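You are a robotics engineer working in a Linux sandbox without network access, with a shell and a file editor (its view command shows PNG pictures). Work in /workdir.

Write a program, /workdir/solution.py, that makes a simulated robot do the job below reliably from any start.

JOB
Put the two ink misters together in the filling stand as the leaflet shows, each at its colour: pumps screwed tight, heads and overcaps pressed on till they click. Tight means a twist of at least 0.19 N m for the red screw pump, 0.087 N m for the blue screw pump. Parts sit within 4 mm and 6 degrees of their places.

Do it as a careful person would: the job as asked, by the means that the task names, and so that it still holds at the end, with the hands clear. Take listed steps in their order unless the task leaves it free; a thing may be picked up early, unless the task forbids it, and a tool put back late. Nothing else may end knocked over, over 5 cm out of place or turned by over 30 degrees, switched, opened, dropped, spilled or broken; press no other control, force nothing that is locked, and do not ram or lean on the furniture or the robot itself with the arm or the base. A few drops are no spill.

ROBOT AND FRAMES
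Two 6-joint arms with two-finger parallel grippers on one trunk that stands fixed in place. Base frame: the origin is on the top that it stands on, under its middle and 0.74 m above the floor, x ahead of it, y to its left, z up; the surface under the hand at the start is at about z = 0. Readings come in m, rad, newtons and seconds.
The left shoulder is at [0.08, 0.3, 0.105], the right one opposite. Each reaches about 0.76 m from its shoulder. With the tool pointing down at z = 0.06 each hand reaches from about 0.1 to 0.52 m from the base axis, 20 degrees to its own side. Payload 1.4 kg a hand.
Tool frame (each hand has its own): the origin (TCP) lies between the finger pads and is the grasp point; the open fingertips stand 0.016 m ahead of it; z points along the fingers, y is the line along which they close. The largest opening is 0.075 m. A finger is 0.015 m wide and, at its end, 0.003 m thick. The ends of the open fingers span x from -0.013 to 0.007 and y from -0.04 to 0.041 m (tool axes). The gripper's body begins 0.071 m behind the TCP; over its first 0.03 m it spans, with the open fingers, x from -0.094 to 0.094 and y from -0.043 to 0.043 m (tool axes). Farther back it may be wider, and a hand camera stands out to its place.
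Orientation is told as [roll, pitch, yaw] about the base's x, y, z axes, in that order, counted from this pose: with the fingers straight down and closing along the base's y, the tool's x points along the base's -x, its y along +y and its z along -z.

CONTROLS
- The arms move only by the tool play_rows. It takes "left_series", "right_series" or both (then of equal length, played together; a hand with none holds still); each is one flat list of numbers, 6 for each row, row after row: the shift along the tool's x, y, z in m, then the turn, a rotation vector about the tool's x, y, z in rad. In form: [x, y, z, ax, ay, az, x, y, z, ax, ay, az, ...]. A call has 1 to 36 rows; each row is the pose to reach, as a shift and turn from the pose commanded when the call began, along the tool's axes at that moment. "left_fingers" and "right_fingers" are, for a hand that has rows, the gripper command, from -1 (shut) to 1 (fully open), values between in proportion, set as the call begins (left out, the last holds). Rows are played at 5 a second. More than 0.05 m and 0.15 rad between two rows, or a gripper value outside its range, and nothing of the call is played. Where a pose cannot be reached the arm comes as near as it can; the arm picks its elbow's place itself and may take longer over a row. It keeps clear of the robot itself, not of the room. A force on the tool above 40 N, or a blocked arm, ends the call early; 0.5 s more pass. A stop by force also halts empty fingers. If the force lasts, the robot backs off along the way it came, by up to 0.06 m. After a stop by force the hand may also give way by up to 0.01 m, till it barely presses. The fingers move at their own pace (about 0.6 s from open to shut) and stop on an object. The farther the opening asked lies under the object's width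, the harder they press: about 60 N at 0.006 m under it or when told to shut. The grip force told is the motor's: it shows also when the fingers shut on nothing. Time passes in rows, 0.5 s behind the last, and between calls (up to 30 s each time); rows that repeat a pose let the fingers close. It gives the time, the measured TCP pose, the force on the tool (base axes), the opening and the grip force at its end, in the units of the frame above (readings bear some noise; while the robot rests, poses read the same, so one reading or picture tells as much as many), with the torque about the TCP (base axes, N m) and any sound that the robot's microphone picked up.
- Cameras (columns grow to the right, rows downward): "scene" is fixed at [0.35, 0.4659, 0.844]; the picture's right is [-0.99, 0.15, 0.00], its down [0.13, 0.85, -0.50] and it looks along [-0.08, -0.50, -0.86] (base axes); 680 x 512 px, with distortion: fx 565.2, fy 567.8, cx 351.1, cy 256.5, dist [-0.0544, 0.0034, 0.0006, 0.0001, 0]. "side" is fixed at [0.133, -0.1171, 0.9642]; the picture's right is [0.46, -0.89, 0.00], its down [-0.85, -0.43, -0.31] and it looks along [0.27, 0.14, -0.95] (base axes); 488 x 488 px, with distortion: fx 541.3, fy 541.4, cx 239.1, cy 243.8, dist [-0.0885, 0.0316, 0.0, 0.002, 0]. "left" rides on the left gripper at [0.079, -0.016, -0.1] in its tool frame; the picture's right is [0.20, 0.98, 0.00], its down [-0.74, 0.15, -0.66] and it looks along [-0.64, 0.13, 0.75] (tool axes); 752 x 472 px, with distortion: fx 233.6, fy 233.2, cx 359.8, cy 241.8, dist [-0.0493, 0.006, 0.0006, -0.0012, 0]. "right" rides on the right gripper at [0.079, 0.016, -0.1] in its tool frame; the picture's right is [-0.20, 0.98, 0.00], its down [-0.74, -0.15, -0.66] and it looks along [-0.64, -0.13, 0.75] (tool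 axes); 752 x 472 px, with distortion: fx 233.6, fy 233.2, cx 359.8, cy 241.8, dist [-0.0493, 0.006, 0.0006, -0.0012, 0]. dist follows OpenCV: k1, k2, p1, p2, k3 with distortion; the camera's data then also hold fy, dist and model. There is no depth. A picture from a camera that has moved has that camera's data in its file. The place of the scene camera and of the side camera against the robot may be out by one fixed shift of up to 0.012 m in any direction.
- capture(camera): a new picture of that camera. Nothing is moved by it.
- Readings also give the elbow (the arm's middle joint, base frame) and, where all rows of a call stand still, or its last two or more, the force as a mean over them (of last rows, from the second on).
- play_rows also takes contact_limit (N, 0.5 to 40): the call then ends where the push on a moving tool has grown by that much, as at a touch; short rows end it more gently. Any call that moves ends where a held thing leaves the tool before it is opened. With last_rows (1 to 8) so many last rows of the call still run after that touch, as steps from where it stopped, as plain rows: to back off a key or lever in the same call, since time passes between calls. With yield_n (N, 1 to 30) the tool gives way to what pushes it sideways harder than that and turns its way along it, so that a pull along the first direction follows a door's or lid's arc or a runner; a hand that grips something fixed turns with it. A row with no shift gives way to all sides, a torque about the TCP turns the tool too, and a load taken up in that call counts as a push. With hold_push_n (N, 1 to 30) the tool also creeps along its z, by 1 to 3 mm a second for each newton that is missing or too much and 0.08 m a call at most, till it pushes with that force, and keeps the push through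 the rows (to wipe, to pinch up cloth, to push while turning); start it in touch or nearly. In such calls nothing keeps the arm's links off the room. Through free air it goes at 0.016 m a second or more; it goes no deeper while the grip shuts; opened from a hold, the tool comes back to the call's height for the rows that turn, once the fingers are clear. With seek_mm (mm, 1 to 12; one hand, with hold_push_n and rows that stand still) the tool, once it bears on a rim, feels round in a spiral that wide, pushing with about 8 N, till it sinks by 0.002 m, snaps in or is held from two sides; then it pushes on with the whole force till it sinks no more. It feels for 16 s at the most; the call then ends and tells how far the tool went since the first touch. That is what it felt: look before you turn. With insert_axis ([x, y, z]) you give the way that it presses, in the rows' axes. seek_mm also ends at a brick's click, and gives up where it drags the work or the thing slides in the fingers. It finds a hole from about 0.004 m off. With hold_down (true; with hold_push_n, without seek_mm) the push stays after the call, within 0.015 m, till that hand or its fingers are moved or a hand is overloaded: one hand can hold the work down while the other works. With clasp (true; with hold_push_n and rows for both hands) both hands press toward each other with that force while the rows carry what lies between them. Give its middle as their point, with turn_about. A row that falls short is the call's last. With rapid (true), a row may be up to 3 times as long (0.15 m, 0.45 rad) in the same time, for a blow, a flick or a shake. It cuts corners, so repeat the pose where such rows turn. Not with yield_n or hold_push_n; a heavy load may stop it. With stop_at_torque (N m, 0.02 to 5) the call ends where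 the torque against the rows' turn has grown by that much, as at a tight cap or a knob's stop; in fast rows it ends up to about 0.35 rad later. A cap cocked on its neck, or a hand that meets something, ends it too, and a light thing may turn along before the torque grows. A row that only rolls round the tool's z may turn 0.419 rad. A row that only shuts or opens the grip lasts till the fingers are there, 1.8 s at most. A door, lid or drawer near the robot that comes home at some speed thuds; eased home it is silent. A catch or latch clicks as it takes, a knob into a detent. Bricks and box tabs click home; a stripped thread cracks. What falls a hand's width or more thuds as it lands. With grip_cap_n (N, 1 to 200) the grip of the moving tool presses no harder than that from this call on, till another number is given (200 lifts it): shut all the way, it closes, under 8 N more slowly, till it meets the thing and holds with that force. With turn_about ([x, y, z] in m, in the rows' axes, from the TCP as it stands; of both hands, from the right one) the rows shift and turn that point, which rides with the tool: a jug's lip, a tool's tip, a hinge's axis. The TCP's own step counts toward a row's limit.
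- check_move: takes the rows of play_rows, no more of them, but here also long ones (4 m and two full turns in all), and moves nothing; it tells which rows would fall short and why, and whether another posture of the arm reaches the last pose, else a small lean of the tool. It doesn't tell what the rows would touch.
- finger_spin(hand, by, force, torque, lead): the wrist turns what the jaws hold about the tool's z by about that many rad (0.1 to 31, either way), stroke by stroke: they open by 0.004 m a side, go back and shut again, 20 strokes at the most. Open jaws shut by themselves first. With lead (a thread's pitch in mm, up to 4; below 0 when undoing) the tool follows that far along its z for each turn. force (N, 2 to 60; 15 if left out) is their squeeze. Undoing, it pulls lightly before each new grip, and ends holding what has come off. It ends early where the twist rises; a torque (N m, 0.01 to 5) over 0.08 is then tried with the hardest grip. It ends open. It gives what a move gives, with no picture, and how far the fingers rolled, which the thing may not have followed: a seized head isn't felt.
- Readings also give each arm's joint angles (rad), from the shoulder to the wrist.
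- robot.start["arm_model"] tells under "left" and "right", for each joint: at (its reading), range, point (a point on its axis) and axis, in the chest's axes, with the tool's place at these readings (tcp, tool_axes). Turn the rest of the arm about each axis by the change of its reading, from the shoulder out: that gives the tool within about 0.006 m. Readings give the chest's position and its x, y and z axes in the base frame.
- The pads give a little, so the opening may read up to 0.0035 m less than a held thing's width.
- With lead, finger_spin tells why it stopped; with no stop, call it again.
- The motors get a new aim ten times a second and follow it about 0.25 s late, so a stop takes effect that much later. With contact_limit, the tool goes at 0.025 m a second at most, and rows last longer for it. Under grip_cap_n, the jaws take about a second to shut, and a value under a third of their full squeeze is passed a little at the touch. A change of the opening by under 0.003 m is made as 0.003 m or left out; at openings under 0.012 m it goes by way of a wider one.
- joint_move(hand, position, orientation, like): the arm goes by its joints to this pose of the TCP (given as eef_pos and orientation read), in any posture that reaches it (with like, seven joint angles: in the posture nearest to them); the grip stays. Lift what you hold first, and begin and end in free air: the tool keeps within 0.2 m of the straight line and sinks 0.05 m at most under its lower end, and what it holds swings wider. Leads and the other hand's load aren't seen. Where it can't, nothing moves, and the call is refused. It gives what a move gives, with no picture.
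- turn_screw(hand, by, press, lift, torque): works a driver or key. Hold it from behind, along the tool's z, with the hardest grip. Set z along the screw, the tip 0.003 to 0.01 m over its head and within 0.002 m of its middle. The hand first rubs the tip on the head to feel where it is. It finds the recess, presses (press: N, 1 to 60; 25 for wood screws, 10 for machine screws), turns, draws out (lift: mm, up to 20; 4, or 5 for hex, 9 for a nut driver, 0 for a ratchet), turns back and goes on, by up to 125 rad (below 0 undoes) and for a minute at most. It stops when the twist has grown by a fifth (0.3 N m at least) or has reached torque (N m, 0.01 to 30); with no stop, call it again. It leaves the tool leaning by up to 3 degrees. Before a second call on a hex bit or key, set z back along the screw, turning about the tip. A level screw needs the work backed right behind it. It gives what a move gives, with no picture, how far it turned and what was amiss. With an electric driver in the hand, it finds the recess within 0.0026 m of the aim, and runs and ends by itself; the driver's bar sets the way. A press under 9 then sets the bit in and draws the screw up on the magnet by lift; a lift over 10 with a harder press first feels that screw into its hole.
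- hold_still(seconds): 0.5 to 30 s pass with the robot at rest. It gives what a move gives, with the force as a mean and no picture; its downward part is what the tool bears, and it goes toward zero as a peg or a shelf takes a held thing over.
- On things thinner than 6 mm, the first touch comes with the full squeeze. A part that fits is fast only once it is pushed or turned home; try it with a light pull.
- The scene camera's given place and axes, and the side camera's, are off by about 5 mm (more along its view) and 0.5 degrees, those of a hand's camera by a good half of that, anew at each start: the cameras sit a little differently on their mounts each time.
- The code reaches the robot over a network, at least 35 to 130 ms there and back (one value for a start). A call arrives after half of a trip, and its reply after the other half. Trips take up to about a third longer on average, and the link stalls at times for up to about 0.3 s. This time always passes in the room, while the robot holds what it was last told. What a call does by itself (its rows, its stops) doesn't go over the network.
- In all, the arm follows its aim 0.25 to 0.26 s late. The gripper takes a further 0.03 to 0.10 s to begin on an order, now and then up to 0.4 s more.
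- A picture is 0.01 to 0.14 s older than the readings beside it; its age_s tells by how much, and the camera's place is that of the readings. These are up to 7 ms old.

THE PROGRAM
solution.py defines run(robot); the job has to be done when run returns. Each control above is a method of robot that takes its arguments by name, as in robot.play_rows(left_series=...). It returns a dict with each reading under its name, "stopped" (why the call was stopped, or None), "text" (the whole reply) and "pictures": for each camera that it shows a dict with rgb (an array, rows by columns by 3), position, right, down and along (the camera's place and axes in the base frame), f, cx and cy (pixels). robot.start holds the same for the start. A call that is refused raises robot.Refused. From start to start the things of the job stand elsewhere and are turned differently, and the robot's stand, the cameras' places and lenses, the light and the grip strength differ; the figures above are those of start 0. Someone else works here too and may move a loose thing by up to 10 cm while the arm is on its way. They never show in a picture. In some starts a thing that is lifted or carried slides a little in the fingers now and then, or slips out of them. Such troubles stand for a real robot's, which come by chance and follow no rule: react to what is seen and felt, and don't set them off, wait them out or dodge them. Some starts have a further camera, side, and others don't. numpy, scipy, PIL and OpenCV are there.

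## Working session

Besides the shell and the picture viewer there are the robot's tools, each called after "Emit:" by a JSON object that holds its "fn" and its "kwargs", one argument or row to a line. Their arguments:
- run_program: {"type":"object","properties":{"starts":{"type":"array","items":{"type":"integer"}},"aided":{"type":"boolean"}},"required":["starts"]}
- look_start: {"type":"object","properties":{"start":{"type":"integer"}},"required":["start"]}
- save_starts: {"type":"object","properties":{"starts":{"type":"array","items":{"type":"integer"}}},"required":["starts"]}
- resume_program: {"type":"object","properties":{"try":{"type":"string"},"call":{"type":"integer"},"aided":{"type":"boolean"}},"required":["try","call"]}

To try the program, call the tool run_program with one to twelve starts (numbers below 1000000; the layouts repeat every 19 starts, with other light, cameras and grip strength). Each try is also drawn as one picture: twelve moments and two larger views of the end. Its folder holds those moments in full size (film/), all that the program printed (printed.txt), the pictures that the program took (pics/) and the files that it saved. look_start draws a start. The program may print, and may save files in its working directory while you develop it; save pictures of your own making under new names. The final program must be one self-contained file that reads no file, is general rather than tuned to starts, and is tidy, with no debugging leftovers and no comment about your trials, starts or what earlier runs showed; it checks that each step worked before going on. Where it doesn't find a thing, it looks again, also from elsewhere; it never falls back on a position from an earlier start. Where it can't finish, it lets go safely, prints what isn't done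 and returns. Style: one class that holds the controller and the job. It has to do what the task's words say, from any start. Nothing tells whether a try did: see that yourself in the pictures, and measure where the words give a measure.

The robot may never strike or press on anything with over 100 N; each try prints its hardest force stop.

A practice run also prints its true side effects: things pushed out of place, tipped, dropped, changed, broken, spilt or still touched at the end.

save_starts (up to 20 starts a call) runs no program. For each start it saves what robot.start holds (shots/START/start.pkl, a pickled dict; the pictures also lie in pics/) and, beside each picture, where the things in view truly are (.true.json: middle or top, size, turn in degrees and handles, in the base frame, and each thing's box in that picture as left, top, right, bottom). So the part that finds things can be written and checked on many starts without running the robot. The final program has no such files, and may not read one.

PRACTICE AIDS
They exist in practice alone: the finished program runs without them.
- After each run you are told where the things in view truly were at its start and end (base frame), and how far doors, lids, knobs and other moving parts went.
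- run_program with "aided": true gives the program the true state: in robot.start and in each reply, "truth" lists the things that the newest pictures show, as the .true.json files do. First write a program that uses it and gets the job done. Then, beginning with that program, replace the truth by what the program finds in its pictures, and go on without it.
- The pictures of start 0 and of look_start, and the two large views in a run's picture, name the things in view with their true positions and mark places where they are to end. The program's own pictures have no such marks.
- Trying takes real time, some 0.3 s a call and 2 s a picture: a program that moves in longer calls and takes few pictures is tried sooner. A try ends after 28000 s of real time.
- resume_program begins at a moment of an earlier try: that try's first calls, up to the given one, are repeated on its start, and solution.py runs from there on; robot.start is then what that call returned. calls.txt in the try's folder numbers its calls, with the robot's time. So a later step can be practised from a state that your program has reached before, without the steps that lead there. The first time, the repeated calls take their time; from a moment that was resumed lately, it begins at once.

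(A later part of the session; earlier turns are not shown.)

```bash
cd /workdir && cat src/20_view.py src/30_shapes.py
```

```text
# ---------------------------------------------------------------- pictures

def make_view(picture):
    lens = np.array([[picture["f"], 0, picture["cx"]], [0, picture.get("fy", picture["f"]), picture["cy"]], [0, 0, 1.0]])
    rgb = np.ascontiguousarray(picture["rgb"])
    return Record(rgb=rgb, smooth=blur(rgb, 0.7), t=np.array(picture["position"], float),
                  r=nearest_rotation(np.array([picture["right"], picture["down"], picture["along"]]).T),
                  lens=lens, dist=np.array(picture.get("dist", np.zeros(5)), float))


def to_pixels(view, c):
    z = np.maximum(c[..., 2], 1e-3)
    x, y = c[..., 0] / z, c[..., 1] / z
    k1, k2, p1, p2, k3 = view.dist
    s = np.minimum(x * x + y * y, 4.5)
    gain = 1 + s * (k1 + s * (k2 + s * k3))
    u = x * gain + 2 * p1 * x * y + p2 * (s + 2 * np.minimum(x * x, 4.5))
    v = y * gain + 2 * p2 * x * y + p1 * (s + 2 * np.minimum(y * y, 4.5))
    return np.stack([view.lens[0, 0] * u + view.lens[0, 2], view.lens[1, 1] * v + view.lens[1, 2]], -1)


def project(view, points):
    return to_pixels(view, (points - view.t) @ view.r)


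def rays(view, pixels):
    """Directions of the lines of sight through pixels."""
    pixels = np.asarray(pixels, float).reshape(-1, 1, 2)
    if not len(pixels):
        return np.zeros((0, 3))
    xy = cv2.undistortPointsIter(pixels, view.lens, view.dist, None, None, (3, 30, 1e-6))[:, 0]
    return unit(np.c_[xy, np.ones(len(xy))]) @ view.r.T


def at_height(view, directions, z):
    return view.t + directions * ((z - view.t[2]) / np.minimum(directions[:, 2], -1e-3))[:, None]


def sample(image, pixels):
    """The image's values at sub-pixel places, zero outside."""
    flat = np.clip(pixels.reshape(-1, 2), -9, 9999).astype(np.float32)
    padded = np.vstack([flat, np.zeros((1000 - len(flat) % 1000, 2), np.float32)]).reshape(-1, 1000, 2)
    values = cv2.remap(image, padded, None, cv2.INTER_LINEAR, borderMode=cv2.BORDER_CONSTANT)
    return values.reshape(-1, *image.shape[2:])[:len(flat)].reshape(pixels.shape[:-1] + image.shape[2:])


def blur(image, sigma):
    return cv2.GaussianBlur(image, (0, 0), sigma)


def grow(mask, pixels):
    return cv2.dilate(mask.astype(np.uint8), np.ones((2 * pixels + 1,) * 2, np.uint8)) > 0


# ---------------------------------------------------------------- the board's grid as a gauge

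def grid_lines(view):
    """The strength of thin bright lines on plain grey ground, and where that ground is."""
    rgb = view.rgb.astype(np.float32)
    tone = np.log(blur(rgb, 1.5) + 4)
    grey = np.log(rgb @ np.float32([0.3, 0.5, 0.2]) + 4)
    smooth = blur(grey, 1.5)
    plain = ((np.abs(tone[..., 0] - tone[..., 1] + 0.03) < 0.16) & (np.abs(tone[..., 2] - tone[..., 1] + 0.04) < 0.2)
             & (tone[..., 1] > 3.3) & (np.hypot(cv2.Sobel(smooth, -1, 1, 0), cv2.Sobel(smooth, -1, 0, 1)) < 0.24))
    plain = (~grow(~plain, 4)).astype(np.float32)
    plain[:3], plain[-3:], plain[:, :3], plain[:, -3:] = 0, 0, 0, 0
    return (blur(grey, 0.8) - blur(grey, 2.5)) * plain, plain


def search_grid(view, lines, plain, span, yaw_span):
    """Turns and lifts the view till the lines it sees are evenly spaced, then shifts it onto the nearest ones."""
    noise = np.sqrt(blur(lines ** 2, 15) / np.maximum(blur(plain, 15), 0.05))
    directions = rays(view, np.argwhere((lines > 1.6 * noise) & (plain > 0))[:, ::-1])
    directions = directions[np.linalg.norm(at_height(view, directions, MAT_Z) - view.t, axis=1) < 0.4]
    if len(directions) < 200:
        return 0.0
    directions = directions[::len(directions) // 2000 + 1].astype(np.float32)

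    def waves(tries):
        d = (about(2, tries[:, 2]) @ turn(tries[:, :3] * [1, 1, 0])).astype(np.float32) @ directions.T
        scale = ((MAT_Z - view.t[2]) * (1 + tries[:, 3]) * 2 * np.pi / GRID).astype(np.float32)
        phase = d[:, :2] / np.minimum(d[:, 2:], -1e-3) * scale[:, None, None]
        return np.cos(phase).mean(2) + 1j * np.sin(phase).mean(2)

    def best_of(tries):
        found = np.concatenate([waves(tries[i:i + 200]) for i in range(0, len(tries), 200)])
        k = np.sqrt(np.abs(found)).sum(1).argmax()
        return tries[k], found[k]

    tilts, yaws = (np.arange(-np.ceil(s / 0.025), np.ceil(s / 0.025) + 1) * 0.025 for s in (span, yaw_span))
    best, wave = best_of(np.array(np.meshgrid(tilts, tilts, yaws, [-0.04, 0, 0.04])).reshape(4, -1).T)
    for step in (0.012, 0.012, 0.006, 0.006, 0.003):
        best, wave = best_of(best + np.array(np.meshgrid(*[[-step, 0, step]] * 4)).reshape(4, -1).T)
    view.r = about(2, best[2]) @ turn(best[:3] * [1, 1, 0]) @ view.r
    view.t = view.t + np.r_[wrap(-np.angle(wave) * GRID / 2 / np.pi - view.t[:2], GRID), (view.t[2] - MAT_Z) * best[3]]
    return np.abs(wave).min() * np.sqrt(len(directions))


def fit_grid(view, lines, plain, spread):
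    """Refines the view's pose on the grid's lines. Returns the information matrix, or None if too few are seen."""
    nodes = np.array(np.meshgrid(np.arange(-19, 20), np.arange(-19, 20), [0])).reshape(3, -1).T
    nodes = (nodes + np.round(view.t / GRID) * [1, 1, 0]) * GRID + MAT_Z * UP
    ways = np.repeat(np.eye(3)[:2], len(nodes), 0)
    middles = np.vstack([nodes, nodes]) + ways * GRID / 2
    seen = ((sample(plain, project(view, middles)) > 0.5) & ((middles - view.t) @ view.r[:, 2] > 0.03)
            & (np.linalg.norm(middles - view.t, axis=1) < 0.45))
    middles, ways = middles[seen], ways[seen]
    if len(middles) < 12:
        return None
    t0, r0, stiffness = view.t, view.r, np.linalg.inv(spread)
    for reach in (5, 3, 2):
        along = project(view, middles[:, None] + ways[:, None] * np.linspace(-0.009, 0.009, 19)[:, None])
        length = np.linalg.norm(along[:, -1] - along[:, 0], axis=1)
        normals = unit(along[:, -1] - along[:, 0])[:, ::-1] * [-1, 1]
        offsets = np.arange(-reach - 0.5, reach + 0.51, 0.5)
        probes = along[:, :, None] + normals[:, None, None] * offsets[:, None]
        profile = sample(lines, probes).mean(1)
        k = profile[:, 1:-1].argmax(1) + 1
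        before, peak, after = (profile[np.arange(len(k)), k + i] for i in (-1, 0, 1))
        found = offsets[k] + np.clip((before - after) / np.minimum(before - 2 * peak + after, -1e-9), -2, 2) / 4
        target = (along[:, 9] * normals).sum(1) + found
        good = (peak > 0.003) & (peak >= before) & (peak >= after) & (length > 7)
        good &= sample(plain, probes).mean((1, 2)) > 0.7
        trust = good * np.clip(peak / 0.012, 0, 1) ** 2 * np.clip(length / 20, 0, 1) / 0.35 ** 2
        for _ in range(4):
            c = (middles - view.t) @ view.r
            pixels = to_pixels(view, c)
            miss = target - (pixels * normals).sum(1)
            slope = np.stack([((to_pixels(view, c + 1e-5 * e) - pixels) * normals).sum(1) / 1e-5
                              for e in np.eye(3)], 1) @ view.r.T
            j = np.c_[-slope, np.cross(slope, middles - view.t)]
            weights = trust / (1 + (4 * miss / reach) ** 2) ** 2
            information = j.T @ (j * weights[:, None])
            drift = np.r_[view.t - t0, turn_of(view.r @ r0.T)]
            step = np.linalg.solve(information + stiffness, j.T @ (weights * miss) - stiffness @ drift)
            view.t, view.r = view.t + step[:3], turn(step[3:]) @ view.r
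    if (good & (np.abs(miss) < 0.6)).sum() < max(12, 0.62 * good.sum()):
        view.t, view.r = t0, r0
        return None
    return information


def camera_pose(arm, shot):
    """Where a hand's camera truly is for the joint readings of a shot, and how that depends on the arm's errors."""
    e = arm.errors
    p, r, points, axes = true_chain(arm, shot.q, shot.play)
    t = p + apply(r, shot.mount_t + e[30:33])
    joints = jacobian(t, points, axes)
    j = np.zeros(np.shape(t)[:-1] + (6, 36))
    j[..., :6] = np.eye(6)
    j[..., :3, 3:6] = -np.cross(np.eye(3), (t - e[:3])[..., None, :])
    for k, factor in enumerate((np.ones(6), gravity_torques(arm, shot.q), shot.play, shot.q - arm.at)):
        j[..., 6 * k + 6:6 * k + 12] = joints * factor[..., None, :]
    j[..., :3, 30:33] = j[..., 3:, 33:] = r
    return t, r @ turn(e[33:]) @ shot.mount_r, j


def calibrate(arm, rounds=3):
    """Fits the arm's errors to all its shots. The frame of the job is that of the board's grid."""
    shots = Record(**{key: np.array([vars(shot)[key] for shot in arm.shots]) for key in vars(arm.shots[0])})
    weights = np.linalg.inv(np.linalg.inv(shots.information + np.eye(6)) + POSE_NOISE)
    for _ in range(rounds):
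        t, r, j = camera_pose(arm, shots)
        miss = np.c_[shots.t - t, turn_of(shots.r @ inverse(r))]
        trust = weights / (1 + (miss * apply(weights, miss)).sum(1) / 40)[:, None, None]
        arm.spread = np.linalg.inv((inverse(j) @ trust @ j).sum(0) + np.diag(ERROR_SPREAD ** -2))
        arm.errors = arm.errors + arm.spread @ (apply(inverse(j) @ trust, miss).sum(0)
                                                - (arm.errors - ERROR_MEAN) / ERROR_SPREAD ** 2)


def gauge(view, spread):
    """Sets the view's pose by the grid, given its covariance. Returns the information matrix, or None."""
    t, r, doubt = view.t, view.r, np.sqrt(np.diag(spread))
    lines, plain = grid_lines(view)
    information = fit_grid(view, lines, plain, spread) if doubt[:3].max() < 0.003 else None
    if information is None and search_grid(view, lines, plain, 2.5 * doubt[3:5].max(), min(2.5 * doubt[5], 0.78)) > 6:
        information = fit_grid(view, lines, plain, spread + 25 * POSE_NOISE)
    if information is not None:
        miss = np.r_[view.t - t, turn_of(view.r @ r.T)]
        if miss @ np.linalg.solve(spread + np.linalg.inv(information + np.eye(6)), miss) < 40:
            return information
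    view.t, view.r = t, r
    return None


# ---------------------------------------------------------------- shapes (given in mm)

def convex(points, tint=None, edged=None):
    points = np.asarray(points, float) / 1000
    hull, centre = ConvexHull(points), (points.min(0) + points.max(0)) / 2
    return Record(points=points, planes=np.unique(hull.equations.round(7), axis=0), centre=centre, tint=tint,
                  radius=np.linalg.norm(points - centre, axis=1).max(), girth=np.sqrt(hull.area / 4 / np.pi),
                  edged=bool(tint) if edged is None else edged)


def lathe(tint, *profile, x=0, edged=None):
    angles = np.arange(24) * np.pi / 12
    return convex([(x + r * np.cos(a), r * np.sin(a), h) for h, r in profile for a in angles], tint, edged)


def block(tint, xs, ys, zs):
    return convex([(x, y, z) for x in xs for y in ys for z in zs], tint)


def finger(*sections):
    """A piece of a finger from sections of (z, far edge, thickness); its pad is the plane y = 0."""
    return convex([(x, y, z) for z, far, thick in sections for x in (7, far) for y in (0, thick)])


SHAPES = {
    "bottle": [lathe("ink", (0, 17), (33.4, 17), edged=False), lathe(None, (33.4, 17.1), (57.3, 17.1), edged=True),
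               lathe("ink", (57.3, 17), (67, 17), (70, 15.8), (74, 10)), lathe("ink", (74, 9.7), (86, 9.7))],
    "pump": [lathe("ink", (0.3, 13.5), (13.5, 13.5)), lathe("ink", (13.5, 9.5), (21.5, 9.5)),
             lathe(None, (21.5, 4), (30, 2)), lathe(None, (-63, 2), (0, 4))],
    "head": [lathe("ink", (0.4, 7.2), (11, 7.2), (13.4, 6.6))],
    "cap": [lathe("ink", (0, 12.4), (1, 12.8), (29.6, 12.8), (30.8, 12))],
    "stand": [block("wood", (-85, 85), (-40, 40), (4.3, 30)), block("red", (-63, -27), (-35, -19), (30, 30.5)),
              block("blue", (27, 63), (-35, -19), (30, 30.5))],
    "rack": [block(None, (-75, 75), (-35, 35), (0, 6)), block(None, (-75, 75), (-20, 20), (68, 74)),
             block(None, (-75, -67), (-20, 20), (6, 68)), block(None, (67, 75), (-20, 20), (6, 68))],
    "board": [block(None, (-170, 170), (-420, 420), (0, 8)),
              convex([(x, y, z) for x, z in ((172, 0), (365, 265), (600, 265), (600, 0)) for y in (-900, 900)])],
    "table": [block(None, (-300, 900), (-900, 900), (-90, 0)), lathe(None, (0, 60), (900, 60))],
    "base": [lathe(None, (0, 60), (150, 60))],
    "finger": [finger((16, -7, 3), (0, -20, 8), (-20, -42, 16), (-40, -62, 28)),
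               finger((-40, -62, 28), (-55, -94, 38), (-70, -94, 38))],
    "hand": [block(None, (-94, 7), (-45, 45), (-93, -66)), lathe(None, (-190, 31), (-93, 31), x=-44),
             block(None, (-15, 80), (-22, 22), (-128, -112)), block(None, (82, 100), (-32, 32), (-135, -101))],
}
# How a thing can rest: the tilt of its axis, the height of its origin, and how many turns about the vertical to try.
RESTS = {"bottle": ((0, 0, 1), (np.pi / 2, 0.017, 16)), "pump": ((0, 0, 1), (1.45, 0.0135, 12)),
         "head": ((0, 0, 1), (np.pi / 2, 0.007, 5)), "cap": ((0, 0, 1), (np.pi / 2, 0.013, 5)), "stand": ((0, 0, 60),)}
FINGER_SIDES = (np.eye(3), np.diag([1.0, -1.0, 1.0]))


def make_thing(kind, colour=None, t=None, r=np.eye(3)):
    """missed is the number of the view from which on its place is unknown; facing tells that its ends are told apart."""
    return Record(kind=kind, colour=colour, pieces=SHAPES[kind], t=t, r=r, missed=None, since=0, seated=False,
                  troubles=[], facing=kind not in ("head", "cap"))


def moved(thing, t, r):
    return Record(**{**vars(thing), "t": t, "r": r})


def relative(thing, p, r):
    """A thing's pose in the frame of what carries it."""
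    return Record(thing=thing, t=(thing.t - p) @ r, r=r.T @ thing.r)


def carried(held, p, r):
    """Where a thing is when what carries it has this pose."""
    return moved(held.thing, p + r @ held.t, r @ held.r)


def gripper_things(p, r, opening):
    return [make_thing("hand", None, p, r)] + [make_thing("finger", None, p + r @ side[1] * opening / 2, r @ side)
                                               for side in FINGER_SIDES]


def mount(view, arm):
    """Notes in a view the pose of the tool that carries its camera, and the gripper that hides a part of it."""
    r = view.r @ (turn(arm.errors[33:]) @ view.shot.mount_r).T
    view.tool = view.t - r @ (view.shot.mount_t + arm.errors[30:33]), r
    view.gripper = gripper_things(*view.tool, view.opening)


def square_in_fingers(held):
    """The shut pads set a part's axis along them or square to them."""
    axis, size = held.r[:, 2], PARTS[held.thing.kind]
    by_ends = abs(axis[1]) > 0.7
    wanted = unit(axis * ([0, 1, 0] if by_ends else [1, 0, 1]))
    pivot = (size.length / 2 if by_ends else size.height) * UP
    middle = held.t + held.r @ pivot
    held.r = turn(np.cross(axis, wanted)) @ held.r
    held.t = middle - held.r @ pivot


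def name_of(thing):
    return f"{thing.colour} {thing.kind}" if thing.colour else thing.kind


def middle_of(thing):
    return thing.t + thing.r @ np.mean([piece.centre for piece in thing.pieces if piece.edged], 0)


def tint_of(thing, piece):
    return thing.colour if piece.tint == "ink" else piece.tint


def cast(things, origin, directions):
    """For each line of sight: how far it runs, and the piece and the tint that it meets."""
    depth = np.full(len(directions), np.inf)
    pieces, tints = np.zeros(len(directions), int), np.full(len(directions), "", "U4")
    for thing in things:
        o, d = (origin - thing.t) @ thing.r, directions @ thing.r
        for piece in thing.pieces:
            way = piece.centre - o
            near = np.flatnonzero(way @ way - np.maximum(d @ way, 0) ** 2 < piece.radius ** 2)
            if len(near):
                rate = d[near] @ piece.planes[:, :3].T
                reach = -(piece.planes @ np.r_[o, 1]) / np.where(np.abs(rate) < 1e-9, 1e-9, rate)
                enter = np.where(rate < 0, reach, 0).max(1)
                hit = (enter < np.minimum(np.where(rate >= 0, reach, 9).min(1), depth[near])) & (enter > 0)
                near = near[hit]
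                depth[near], pieces[near], tints[near] = enter[hit], id(piece), tint_of(thing, piece) or ""
    return Record(depths=depth, pieces=pieces, tints=tints)


def clearance(things, points, enough=0.03):
    """How far (at least) each point is from the things, up to enough."""
    flat = points.reshape(-1, 3)
    gaps = np.full(len(flat), enough)
    for thing in things:
        corners = np.vstack([piece.points for piece in thing.pieces]) @ thing.r.T + thing.t
        near = np.flatnonzero(((flat > corners.min(0) - enough) & (flat < corners.max(0) + enough)).all(1))
        local = (flat[near] - thing.t) @ thing.r
        for piece in thing.pieces:
            close = ((local > piece.points.min(0) - enough) & (local < piece.points.max(0) + enough)).all(1)
            gap = (local[close] @ piece.planes[:, :3].T + piece.planes[:, 3]).max(1)
            gaps[near[close]] = np.minimum(gaps[near[close]], gap)
    return gaps.reshape(points.shape[:-1])
```

```bash
cd /workdir && cat src/40_seeing.py src/45_planning.py
```

```text
# ---------------------------------------------------------------- finding things by their outlines

TINTS = {"red": np.float32([0.55, -1, 0.45]), "blue": np.float32([0, -1, 1]), "wood": np.float32([0.35, 0.3, -0.65])}
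EDGE_BIAS = 0.3


def tinge(rgb, tint):
    """How strongly colours show a tint; above 0.2 they are of it."""
    return rgb @ TINTS[tint] / (rgb.mean(-1) + 12)


def outline(view, thing, others):
    """Points on the thing's visible colour edges (in its own frame), with their tints and outward normals."""
    eye, found = (view.t - thing.t) @ thing.r, []
    for piece in thing.pieces:
        c = (piece.points - eye) @ thing.r.T @ view.r
        if not piece.edged or c[:, 2].min() < 0.015:
            continue
        flat = c[:, :2] / c[:, 2:] * view.lens[0, 0]
        ring = cv2.convexHull(flat.astype(np.float32), returnPoints=False)[:, 0]
        ring = np.r_[ring, ring[0]]
        sides = np.diff(flat[ring], axis=0)
        marks = np.r_[0, np.cumsum(np.linalg.norm(sides, axis=1))]
        if cv2.contourArea(flat[ring].astype(np.float32)) < 1.4 * marks[-1]:
            continue
        wanted = np.arange(0.5, marks[-1], max(2.0, marks[-1] / 60))
        points = np.stack([np.interp(wanted, marks, piece.points[ring, i]) for i in range(3)], 1)
        outward = unit(sides[np.searchsorted(marks, wanted) - 1])[:, ::-1] * [1, -1]
        found.append((points, outward, np.full(len(points), id(piece))))
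    if not found:
        return None
    points, outward, pieces = map(np.concatenate, zip(*found))
    c = (points - eye) @ thing.r.T @ view.r
    pixels, pixel = to_pixels(view, c), np.c_[outward, 0 * c[:, 0]] * c[:, 2:] / view.lens[0, 0]
    good = ((pixels > 6) & (pixels < np.array(view.rgb.shape[1::-1]) - 7)).all(1) & (np.abs(c[:, 0]) < 2 * c[:, 2])
    if good.sum() < 6:
        return None
    inner, outer = (cast([thing] + others + view.gripper, view.t, unit(c + k * pixel) @ view.r.T) for k in (-1, 3))
    white = inner.tints == ""
    good &= (inner.pieces == pieces) & (outer.depths > np.linalg.norm(c, axis=1) - 0.012)
    good &= np.where(white, outer.tints == thing.colour, outer.tints != inner.tints)
    normals = unit(to_pixels(view, c + pixel[:, [1, 0, 2]] * [1, -1, 0]) - pixels)[:, ::-1] * [-1, 1]
    normals[white] *= -1
    tints = np.where(white, outer.tints, inner.tints)
    return Record(view=view, points=points[good], normals=normals[good], tints=tints[good]) if good.sum() >= 6 else None


def find_edges(edge, pixels, reach):
    """How far along each normal (pixels) the tint ends; NaN where it doesn't."""
    offsets = np.arange(-reach - 2.5, reach + 2.6, 0.5)
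    rgb = sample(edge.view.smooth, pixels[:, None] + edge.normals[:, None] * offsets[:, None]).astype(np.float32)
    signal = np.einsum("nkc,nc->nk", rgb, np.array([TINTS[tint] for tint in edge.tints]))
    share = signal / (rgb.mean(-1) + 12)
    drop = signal[:, 3:-7] + signal[:, 4:-6] - signal[:, 6:-4] - signal[:, 7:-3]
    crossing = (share[:, 1:-9] > 0.2) & (share[:, 9:-1] < 0.55 * share[:, 1:-9])
    k = (drop * crossing / (1 + (offsets[5:-5] / reach) ** 2)).argmax(1)
    near = np.clip(k[:, None] + np.arange(-3, 4), 0, drop.shape[1] - 1)
    weights = np.take_along_axis(drop, near, 1)
    weights = np.maximum(weights - 0.5 * weights.max(1, keepdims=True), 1e-9)
    return np.where(crossing.any(1), (offsets[5:-5][near] * weights).sum(1) / weights.sum(1) + EDGE_BIAS, np.nan)


def fit_thing(thing, views, others, doubt, reaches=(5, 3, 2)):
    """A copy of the thing with its outline drawn onto the edges in the views. doubt is the covariance of its pose;
    the copy's support is the share of the expected edges that were found."""
    fit, stiffness, misses = Record(**vars(thing)), np.linalg.inv(doubt), []
    for k, reach in enumerate(reaches):
        if k % 2 == 0:
            edges = [edge for edge in (outline(view, fit, others) for view in views) if edge]
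        for edge in edges:
            pixels = project(edge.view, edge.points @ fit.r.T + fit.t)
            edge.target = (pixels * edge.normals).sum(1) + find_edges(edge, pixels, reach)
        for _ in range(2):
            information, pull = stiffness.copy(), -stiffness @ np.r_[fit.t - thing.t, turn_of(fit.r @ thing.r.T)]
            misses = []
            for edge in edges:
                view, lever = edge.view, edge.points @ fit.r.T
                along = (project(view, lever + fit.t + 1e-5 * np.eye(4, 3)[:, None]) * edge.normals).sum(-1)
                slope, miss = (along[:3] - along[3]).T / 1e-5, np.nan_to_num(edge.target - along[3], nan=99)
                j = np.c_[slope, np.cross(lever, slope), edge.normals, np.ones(len(miss))]
                weights = (1 + (1.5 * miss / reach) ** 2) ** -2
                h, g = j.T @ (j * weights[:, None]), j.T @ (weights * miss)
                own = np.linalg.inv(h[6:, 6:] + np.diag([view.slack ** -2 if views[1:] else 10.0] * 2 + [10.0]))
                information += h[:6, :6] - h[:6, 6:] @ own @ h[6:, :6]
                pull += g[:6] - h[:6, 6:] @ own @ g[6:]
                misses += list(miss - j[:, 6:] @ own @ g[6:] / 2)
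            step = np.linalg.solve(information, pull)
            fit.t, fit.r = fit.t + step[:3], turn(step[3:]) @ fit.r
    fit.expected, fit.sightings = len(misses), len(edges)
    fit.support = np.exp(-np.square(misses) / 2).sum() / (len(misses) + 4)
    return fit


def resting_doubt(thing, shift=0.006):
    """The covariance of a resting thing's pose."""
    upright = abs(thing.r[2, 2]) > 0.7 and thing.kind != "stand"
    sink, tilt = (0.0005, 0.03) if thing.kind == "pump" and not upright else (0.00005, 0.002 if thing.seated else 0.0005)
    return np.diag([shift, shift, sink, tilt, tilt, 0.01 if upright else 20 * shift]) ** 2


def pivoted(doubt, lever):
    """A pose's covariance, from that of a point that lies by lever away from its origin."""
    shift = np.eye(6)
    shift[:3, 3:] = np.cross(np.eye(3), lever)
    return shift @ doubt @ shift.T


def blobs(views, tint, known):
    """The patches of a tint that the known things don't explain, as (eye, directions, angular radii) of each view."""
    found = []
    for view in views:
        mask = tinge(view.smooth.astype(np.float32), tint) > 0.2
        explained = np.zeros_like(mask)
        explained[mask] = cast(known + view.gripper, view.t, rays(view, np.argwhere(mask)[:, ::-1])).tints == tint
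        _, _, stats, centres = cv2.connectedComponentsWithStats((mask & ~grow(explained, 2)).astype(np.uint8))
        big = np.flatnonzero(stats[1:, 4] >= 12) + 1
        directions = rays(view, centres[big])
        sizes = np.sqrt(stats[big, 4] / np.pi * (directions @ view.r[:, 2]) ** 3) / view.lens[0, 0]
        found += [(view.t, directions, sizes)] * bool(len(big))
    return found


def guesses(thing, views, known):
    """The resting poses of the thing that most views agree on."""
    pieces = [piece for piece in thing.pieces if piece.tint in ("ink", "red", "blue")]
    seen = {tint: blobs(views, tint, known) for tint in {tint_of(thing, piece) for piece in pieces}}
    for tilt, height, turns in RESTS[thing.kind]:
        hangs = thing.kind == "pump" and not tilt
        floors = [RACK_Z] if hangs else [MAT_Z] if thing.kind == "stand" else [0, MAT_Z, 0.014, STAND_Z, RACK_Z]
        ts, rs, feet = [np.zeros((0, 3))], [], []
        for r, piece, floor in product(about(2, np.arange(turns) * 2 * np.pi / turns) @ about(1, tilt), pieces[:2], floors):
            for eye, directions, _ in seen[tint_of(thing, piece)]:
                rise = floor + height + r[2] @ piece.centre - eye[2]
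                ts.append(eye + directions * rise / np.minimum(directions[:, 2:], -1e-3) - r @ piece.centre)
                rs += [r] * len(directions)
                feet += [MAT_Z if hangs else floor] * len(directions)
        ts, rs = np.concatenate(ts), np.reshape(rs, (-1, 3, 3))
        middles = ts + rs @ pieces[0].centre
        good = (clearance(known, np.c_[middles[:, :2], np.array(feet) - 0.001], 0.001) < 0)
        good &= (clearance(known, middles, 0.001) > 0) & (np.abs(middles[:, :2] - [0.35, 0]) < [0.3, 0.62]).all(1)
        ts, rs = ts[good], rs[good]
        votes = np.zeros(len(ts))
        for piece in pieces:
            for eye, directions, sizes in seen[tint_of(thing, piece)]:
                ways = ts + rs @ piece.centre - eye
                far = np.linalg.norm(ways, axis=1, keepdims=True)
                aside = (far ** 2 - (ways @ directions.T) ** 2) / (0.002 + 0.4 * piece.girth) ** 2
                votes += np.exp(-aside - (np.log(sizes * far / piece.girth + 0.1) / 0.45) ** 2).max(1)
        for _ in range(5 if turns == 1 else 12):
            if not len(votes) or votes.max() < 0.02:
                break
            k = votes.argmax()
            votes[(np.linalg.norm(ts - ts[k], axis=1) < 0.008) & (np.abs(rs - rs[k]).max((1, 2)) < 0.2)] = 0
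            yield make_thing(thing.kind, thing.colour, ts[k], rs[k])


def best_views(thing, views, others, count):
    edges = [edge for edge in (outline(view, thing, others) for view in views) if edge]
    edges.sort(key=lambda edge: -len(edge.points) / np.linalg.norm(edge.view.t - thing.t) / edge.view.slack)
    return [edge.view for edge in edges[:count]]


def search(thing, views, known):
    """The thing at the resting pose whose outline the views show best, or None."""
    fits = []
    for guess in guesses(thing, views, known):
        fit = fit_thing(guess, best_views(guess, views, known, 5), known, resting_doubt(guess), (8, 6, 4, 3))
        if fit.support > 0.35:
            fits.append(fit_thing(fit, best_views(fit, views, known, 8), known, resting_doubt(fit)))
    return max(fits, key=lambda fit: fit.support, default=None)


def find_board(views):
    """The middle of the grey board."""
    xs, ys = np.arange(0, 0.7, 0.004), np.arange(-0.75, 0.75, 0.004)
    cells = np.stack(np.broadcast_arrays(xs[:, None], ys, MAT_Z), -1)
    votes, counts = np.zeros(cells.shape[:2]), np.full(cells.shape[:2], 0.5)
    for view in views:
        pixels = project(view, cells)
        rgb = sample(view.smooth, pixels).astype(np.float32)
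        seen = (rgb.max(-1) > 0) & (pixels[..., 1] < view.lens[1, 2]) & ((cells - view.t) @ view.r[:, 2] > 0.05)
        votes += seen * np.where(tinge(rgb, "wood") > 0.12, -1, 1)
        counts += seen
    i, j = np.unravel_index(cv2.boxFilter(votes / counts, -1, (211, 85), borderType=cv2.BORDER_CONSTANT).argmax(), votes.shape)
    return np.array([xs[i], ys[j], 0])


def hollowness(thing, views, others):
    """Evidence (-2 to 2) that the foot of a cap or head is its open end. In its weakest colour a hollow is much darker
    than the outer wall; an end that faces up gets more light."""
    part, evidence = PARTS[thing.kind], 0.0
    angles = np.arange(12) * np.pi / 6
    disc = np.vstack([np.c_[np.cos(angles), np.sin(angles), 0 * angles] * k * part.width for k in (0.08, 0.25)])
    for sign, height in ((1, 0), (-1, part.length)):
        limit, votes, weights = 0.2 + 0.3 * max(-sign * thing.r[2, 2], 0), 0.0, 0.0
        for view in views:
            eye = (view.t - thing.t) @ thing.r - height * UP
            sides = unit(eye * [1, 1, 0]) @ about(2, np.array([-0.6, 0, 0.6])) * part.width * 0.48
            wall = (sides[:, None] + np.linspace(0.2, 0.8, 5)[:, None] * part.length * UP).reshape(-1, 3)
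            points = np.vstack([disc + height * UP, wall]) @ thing.r.T + thing.t
            far, facing = np.linalg.norm(points - view.t, axis=1), -sign * unit(eye)[2]
            size, rgb = facing * part.width / far[0] * view.lens[0, 0], sample(view.smooth, project(view, points))
            if (facing > 0.4 and size > 5 and rgb.max(1).min() > 0
                    and (cast(others + view.gripper, view.t, unit(points - view.t)).depths > far).all()):
                weakest, weight = rgb.min(1) + 2.0, min(size / (0.4 * part.width * 1000 + 5), 1.5) ** 2
                ratio = np.percentile(weakest[:len(disc)], 30) / np.median(weakest[len(disc):])
                votes, weights = votes + weight * np.clip(np.log(limit / ratio) / 0.6, -1, 1), weights + weight
        evidence += sign * votes / max(weights, 1)
    return evidence


# ---------------------------------------------------------------- grips and free space

def surface(pieces, spacing):
    """Points spread over the pieces' corners, edges and faces."""
    clouds = []
    for piece in pieces:
        n = int(2 * piece.radius / spacing) + 1
        weights = np.array(sorted(((i, j, n - i - j) for i in range(n + 1) for j in range(n + 1 - i)), key=min)) / n
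        points = np.einsum("wk,tkc->wtc", weights, piece.points[ConvexHull(piece.points).simplices]).reshape(-1, 3)
        clouds += [piece.points, points[np.unique(np.round(points / spacing), axis=0, return_index=True)[1]]]
    return np.vstack(clouds)


FINGER_CLOUD = np.vstack([surface(SHAPES["finger"][:1], 0.006), surface(SHAPES["finger"][1:], 0.02)])
HAND_CLOUD = surface(SHAPES["hand"], 0.022)
SPINS = about(2, np.radians(np.arange(0, 360, 10)))
FINGERTIP = np.array([0.004, 0.0, 0.016])


def margins(arm, q, opening, things, load):
    """The free space (m) round an arm in each posture, less an allowance that grows away from the fingertips."""
    p, r, joints, _ = true_chain(arm, q)
    finger = FINGER_CLOUD + np.reshape(opening, (-1, 1, 1)) * [0, 0.5, 0] + np.zeros((len(q), 1, 1))
    rest = np.vstack([HAND_CLOUD, load]) + np.zeros((len(q), 1, 1))
    cloud = np.concatenate([rest, finger, finger * [1, -1, 1]], 1)
    points = cloud @ inverse(r) + p[:, None]
    gaps = clearance(things, points + 0.0025 * UP) - 0.04 * np.linalg.norm((cloud - FINGERTIP)[..., ::2], axis=-1)
    forearm = joints[:, 2:3] + (joints[:, 3:4] - joints[:, 2:3]) * np.linspace(0.2, 1, 7)[:, None]
    links = clearance(things, np.concatenate([forearm, joints[:, 4:]], 1), 0.08) - 0.045
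    upper, body = joints[:, 2:3] - joints[:, 1:2], points[:, :len(HAND_CLOUD)] - joints[:, 1:2]
    nearest = np.clip((body * upper).sum(-1, keepdims=True) / (upper ** 2).sum(-1, keepdims=True), 0, 1) * upper
    return np.concatenate([gaps, links, np.linalg.norm(body - nearest, axis=-1) - 0.045], 1).min(1)


def rate(arm, p, r, opening, lift, things, load=np.zeros((0, 3)), wanted=True):
    """Joint angles for tool poses, and their worth (about 1 at best, below 0.25 useless): room in the joints and
    round the hand, on the way down from lift above."""
    shape = r.shape[:-2]
    p, r = np.broadcast_to(p, shape + (3,)).reshape(-1, 3), r.reshape(-1, 3, 3)
    opening = np.broadcast_to(opening, shape).ravel()
    q, room, space = np.zeros((2, len(p), 6)), np.full(len(p), -1.0), np.full(len(p), 0.03)
    k = np.flatnonzero(np.ravel(wanted) & (r[:, 2, 2] < -0.12) & (np.linalg.norm(p - arm.points[1], axis=1) < 0.75))
    if len(k):
        q[:, k], rooms = solve_joints(arm, p[k] + np.array([0, lift])[:, None, None] * UP, r[k])
        room[k] = np.where(np.abs(q[0, k] - q[1, k]).max(1) < 1, rooms.min(0), -1)
    for part in (0, 0.25, 0.6, 1) if lift else (0,):
        k = np.flatnonzero((room > 0.05) & (space > 0.002))
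        if len(k):
            space[k] = np.minimum(space[k], margins(arm, q[0, k] + (q[1, k] - q[0, k]) * part, opening[k], things, load))
    worth = np.minimum(np.minimum(space / 0.008, room / 0.2), 1)
    worth = np.where(worth > 0.25, worth + 0.1 * np.minimum(space / 0.02, 1) + 0.1 * np.minimum(room / 0.6, 1), 0)
    return q[0].reshape(shape + (6,)), worth.reshape(shape)


def grip_styles(kind):
    """Tool poses on a part, in its frame: from the side at every pitch, and for the small parts also by their two ends
    and off the middle of the pads."""
    part = PARTS[kind]
    small = kind in ("head", "cap")
    pitches = np.radians(np.arange(-170, 181, 10) if small else np.arange(-80, 81, 10))
    r = np.concatenate([hand_pose(0 * pitches, pitches), about(0, [-np.pi / 2, np.pi / 2][:2 * small]) @ DOWN])
    by_ends = np.arange(len(r)) >= len(pitches)
    p = np.where(by_ends, part.length / 2, part.height)[:, None] * UP - r[..., 2] * part.depth
    awkward = np.r_[0.2 * np.abs(pitches - 0.3), [0.2] * 2 * small]
    shifts = (0, -0.003, 0.003) if kind == "head" else (0,)
    return Record(p=np.vstack([p + shift * r[..., 0] for shift in shifts]), r=np.vstack([r] * len(shifts)),
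                  width=np.tile(np.where(by_ends, part.length, part.width), len(shifts)),
                  awkward=np.concatenate([awkward + 100 * abs(shift) for shift in shifts]))


def rate_grips(arm, thing, styles, things, limit):
    """For each style of grip, its best turn about the part's axis: worth (up to limit), tool pose and opening."""
    frames = thing.r @ SPINS
    p, r = thing.t + apply(frames, styles.p[:, None]), frames @ styles.r[:, None]
    rows, skew = np.arange(len(p)), np.abs(r[..., 2, 1])
    best = Record(worth=np.zeros(len(p)), p=p[:, 0], r=r[:, 0], opening=styles.width)
    for gap, share in ((0.008, 1.2), (0.004, 0.66)):
        opening, most = styles.width + 2 * gap, np.minimum(limit, share)
        worth = rate(arm, p, r, opening[:, None], PARTS[thing.kind].lift, things,
                     wanted=(skew < 0.37) & (best.worth < most)[:, None])[1] * (1 - 0.5 * skew)
        k = worth.argmax(1)
        found = Record(worth=np.minimum(worth[rows, k], most), p=p[rows, k], r=r[rows, k], opening=opening)
        better = found.worth > best.worth
        for key, values in vars(found).items():
            values[~better] = vars(best)[key][~better]
        best = found
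    return best


def raised(arm, q, z):
    """A posture with the tool lifted to z, leaning outward as far as the wrist needs it."""
    p, r = true_chain(arm, q)[:2]
    if p[2] >= z:
        return q
    outward = unit((p - arm.points[0]) * [1, 1, 0])
    leans = turn(np.cross(outward, UP) * np.arange(0, 1.01, 0.1)[:, None])
    postures, room = solve_joints(arm, np.r_[p[:2], z], leans @ r, np.tile(q, (len(leans), 1)))
    return postures[(room > 0.04).argmax()] if (room > 0.04).any() else None


def spaced(arm, stations, step):
    """Postures along a way through joint stations, the tool at most step (m) and a matching turn apart."""
    blend = np.linspace(0, 1, 11)[1:, None]
    dense = np.vstack([stations[0]] + [a + (b - a) * blend for a, b in zip(stations, stations[1:])])
    p, r = chain(arm, dense)[:2]
    lengths = np.maximum(np.linalg.norm(np.diff(p, axis=0), axis=1) / step,
                         np.linalg.norm(turn_of(r[1:] @ inverse(r[:-1])), axis=1) / min(0.12, 6 * step))
    marks = np.r_[0, np.cumsum(lengths + 1e-9)]
    wanted = np.linspace(0, marks[-1], int(marks[-1]) + 2)[1:]
    return np.stack([np.interp(wanted, marks, dense[:, i]) for i in range(6)], 1)


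def route(arm, start, goal, opening, things, load):
    """Joint stations of a free way, up, across and down, or None."""
    ends = true_chain(arm, np.array([start, goal]))[0]
    at_ends = np.minimum(margins(arm, np.array([start, goal]), opening, things, load), 0.018)
    best, best_spare = None, -0.012
    for detour, z in product((False, True), (0.14, 0.17, 0.2, 0.23, 0.26, 0.3)):
        tops = [raised(arm, q, z) for q in (start, goal)]
        if any(q is None for q in tops):
            continue
        middle = [(tops[0] + tops[1]) / 2 + [0, -0.25, 0, 0, 0, 0]] * detour
        stations = np.array([start, tops[0], *middle, tops[1], goal])
        way = spaced(arm, stations, 0.012)
        away = np.linalg.norm(true_chain(arm, way)[0][:, None] - ends, axis=-1)
        needed = np.minimum((at_ends + 0.1 * away).min(1), 0.018) - 0.002
        spare = (margins(arm, way, opening, things, load) - needed).min()
        if spare > best_spare and ((way > arm.limits[:, 0]) & (way < arm.limits[:, 1])).all():
            best, best_spare = stations, spare
        if best_spare >= 0:
            break
    return best
```

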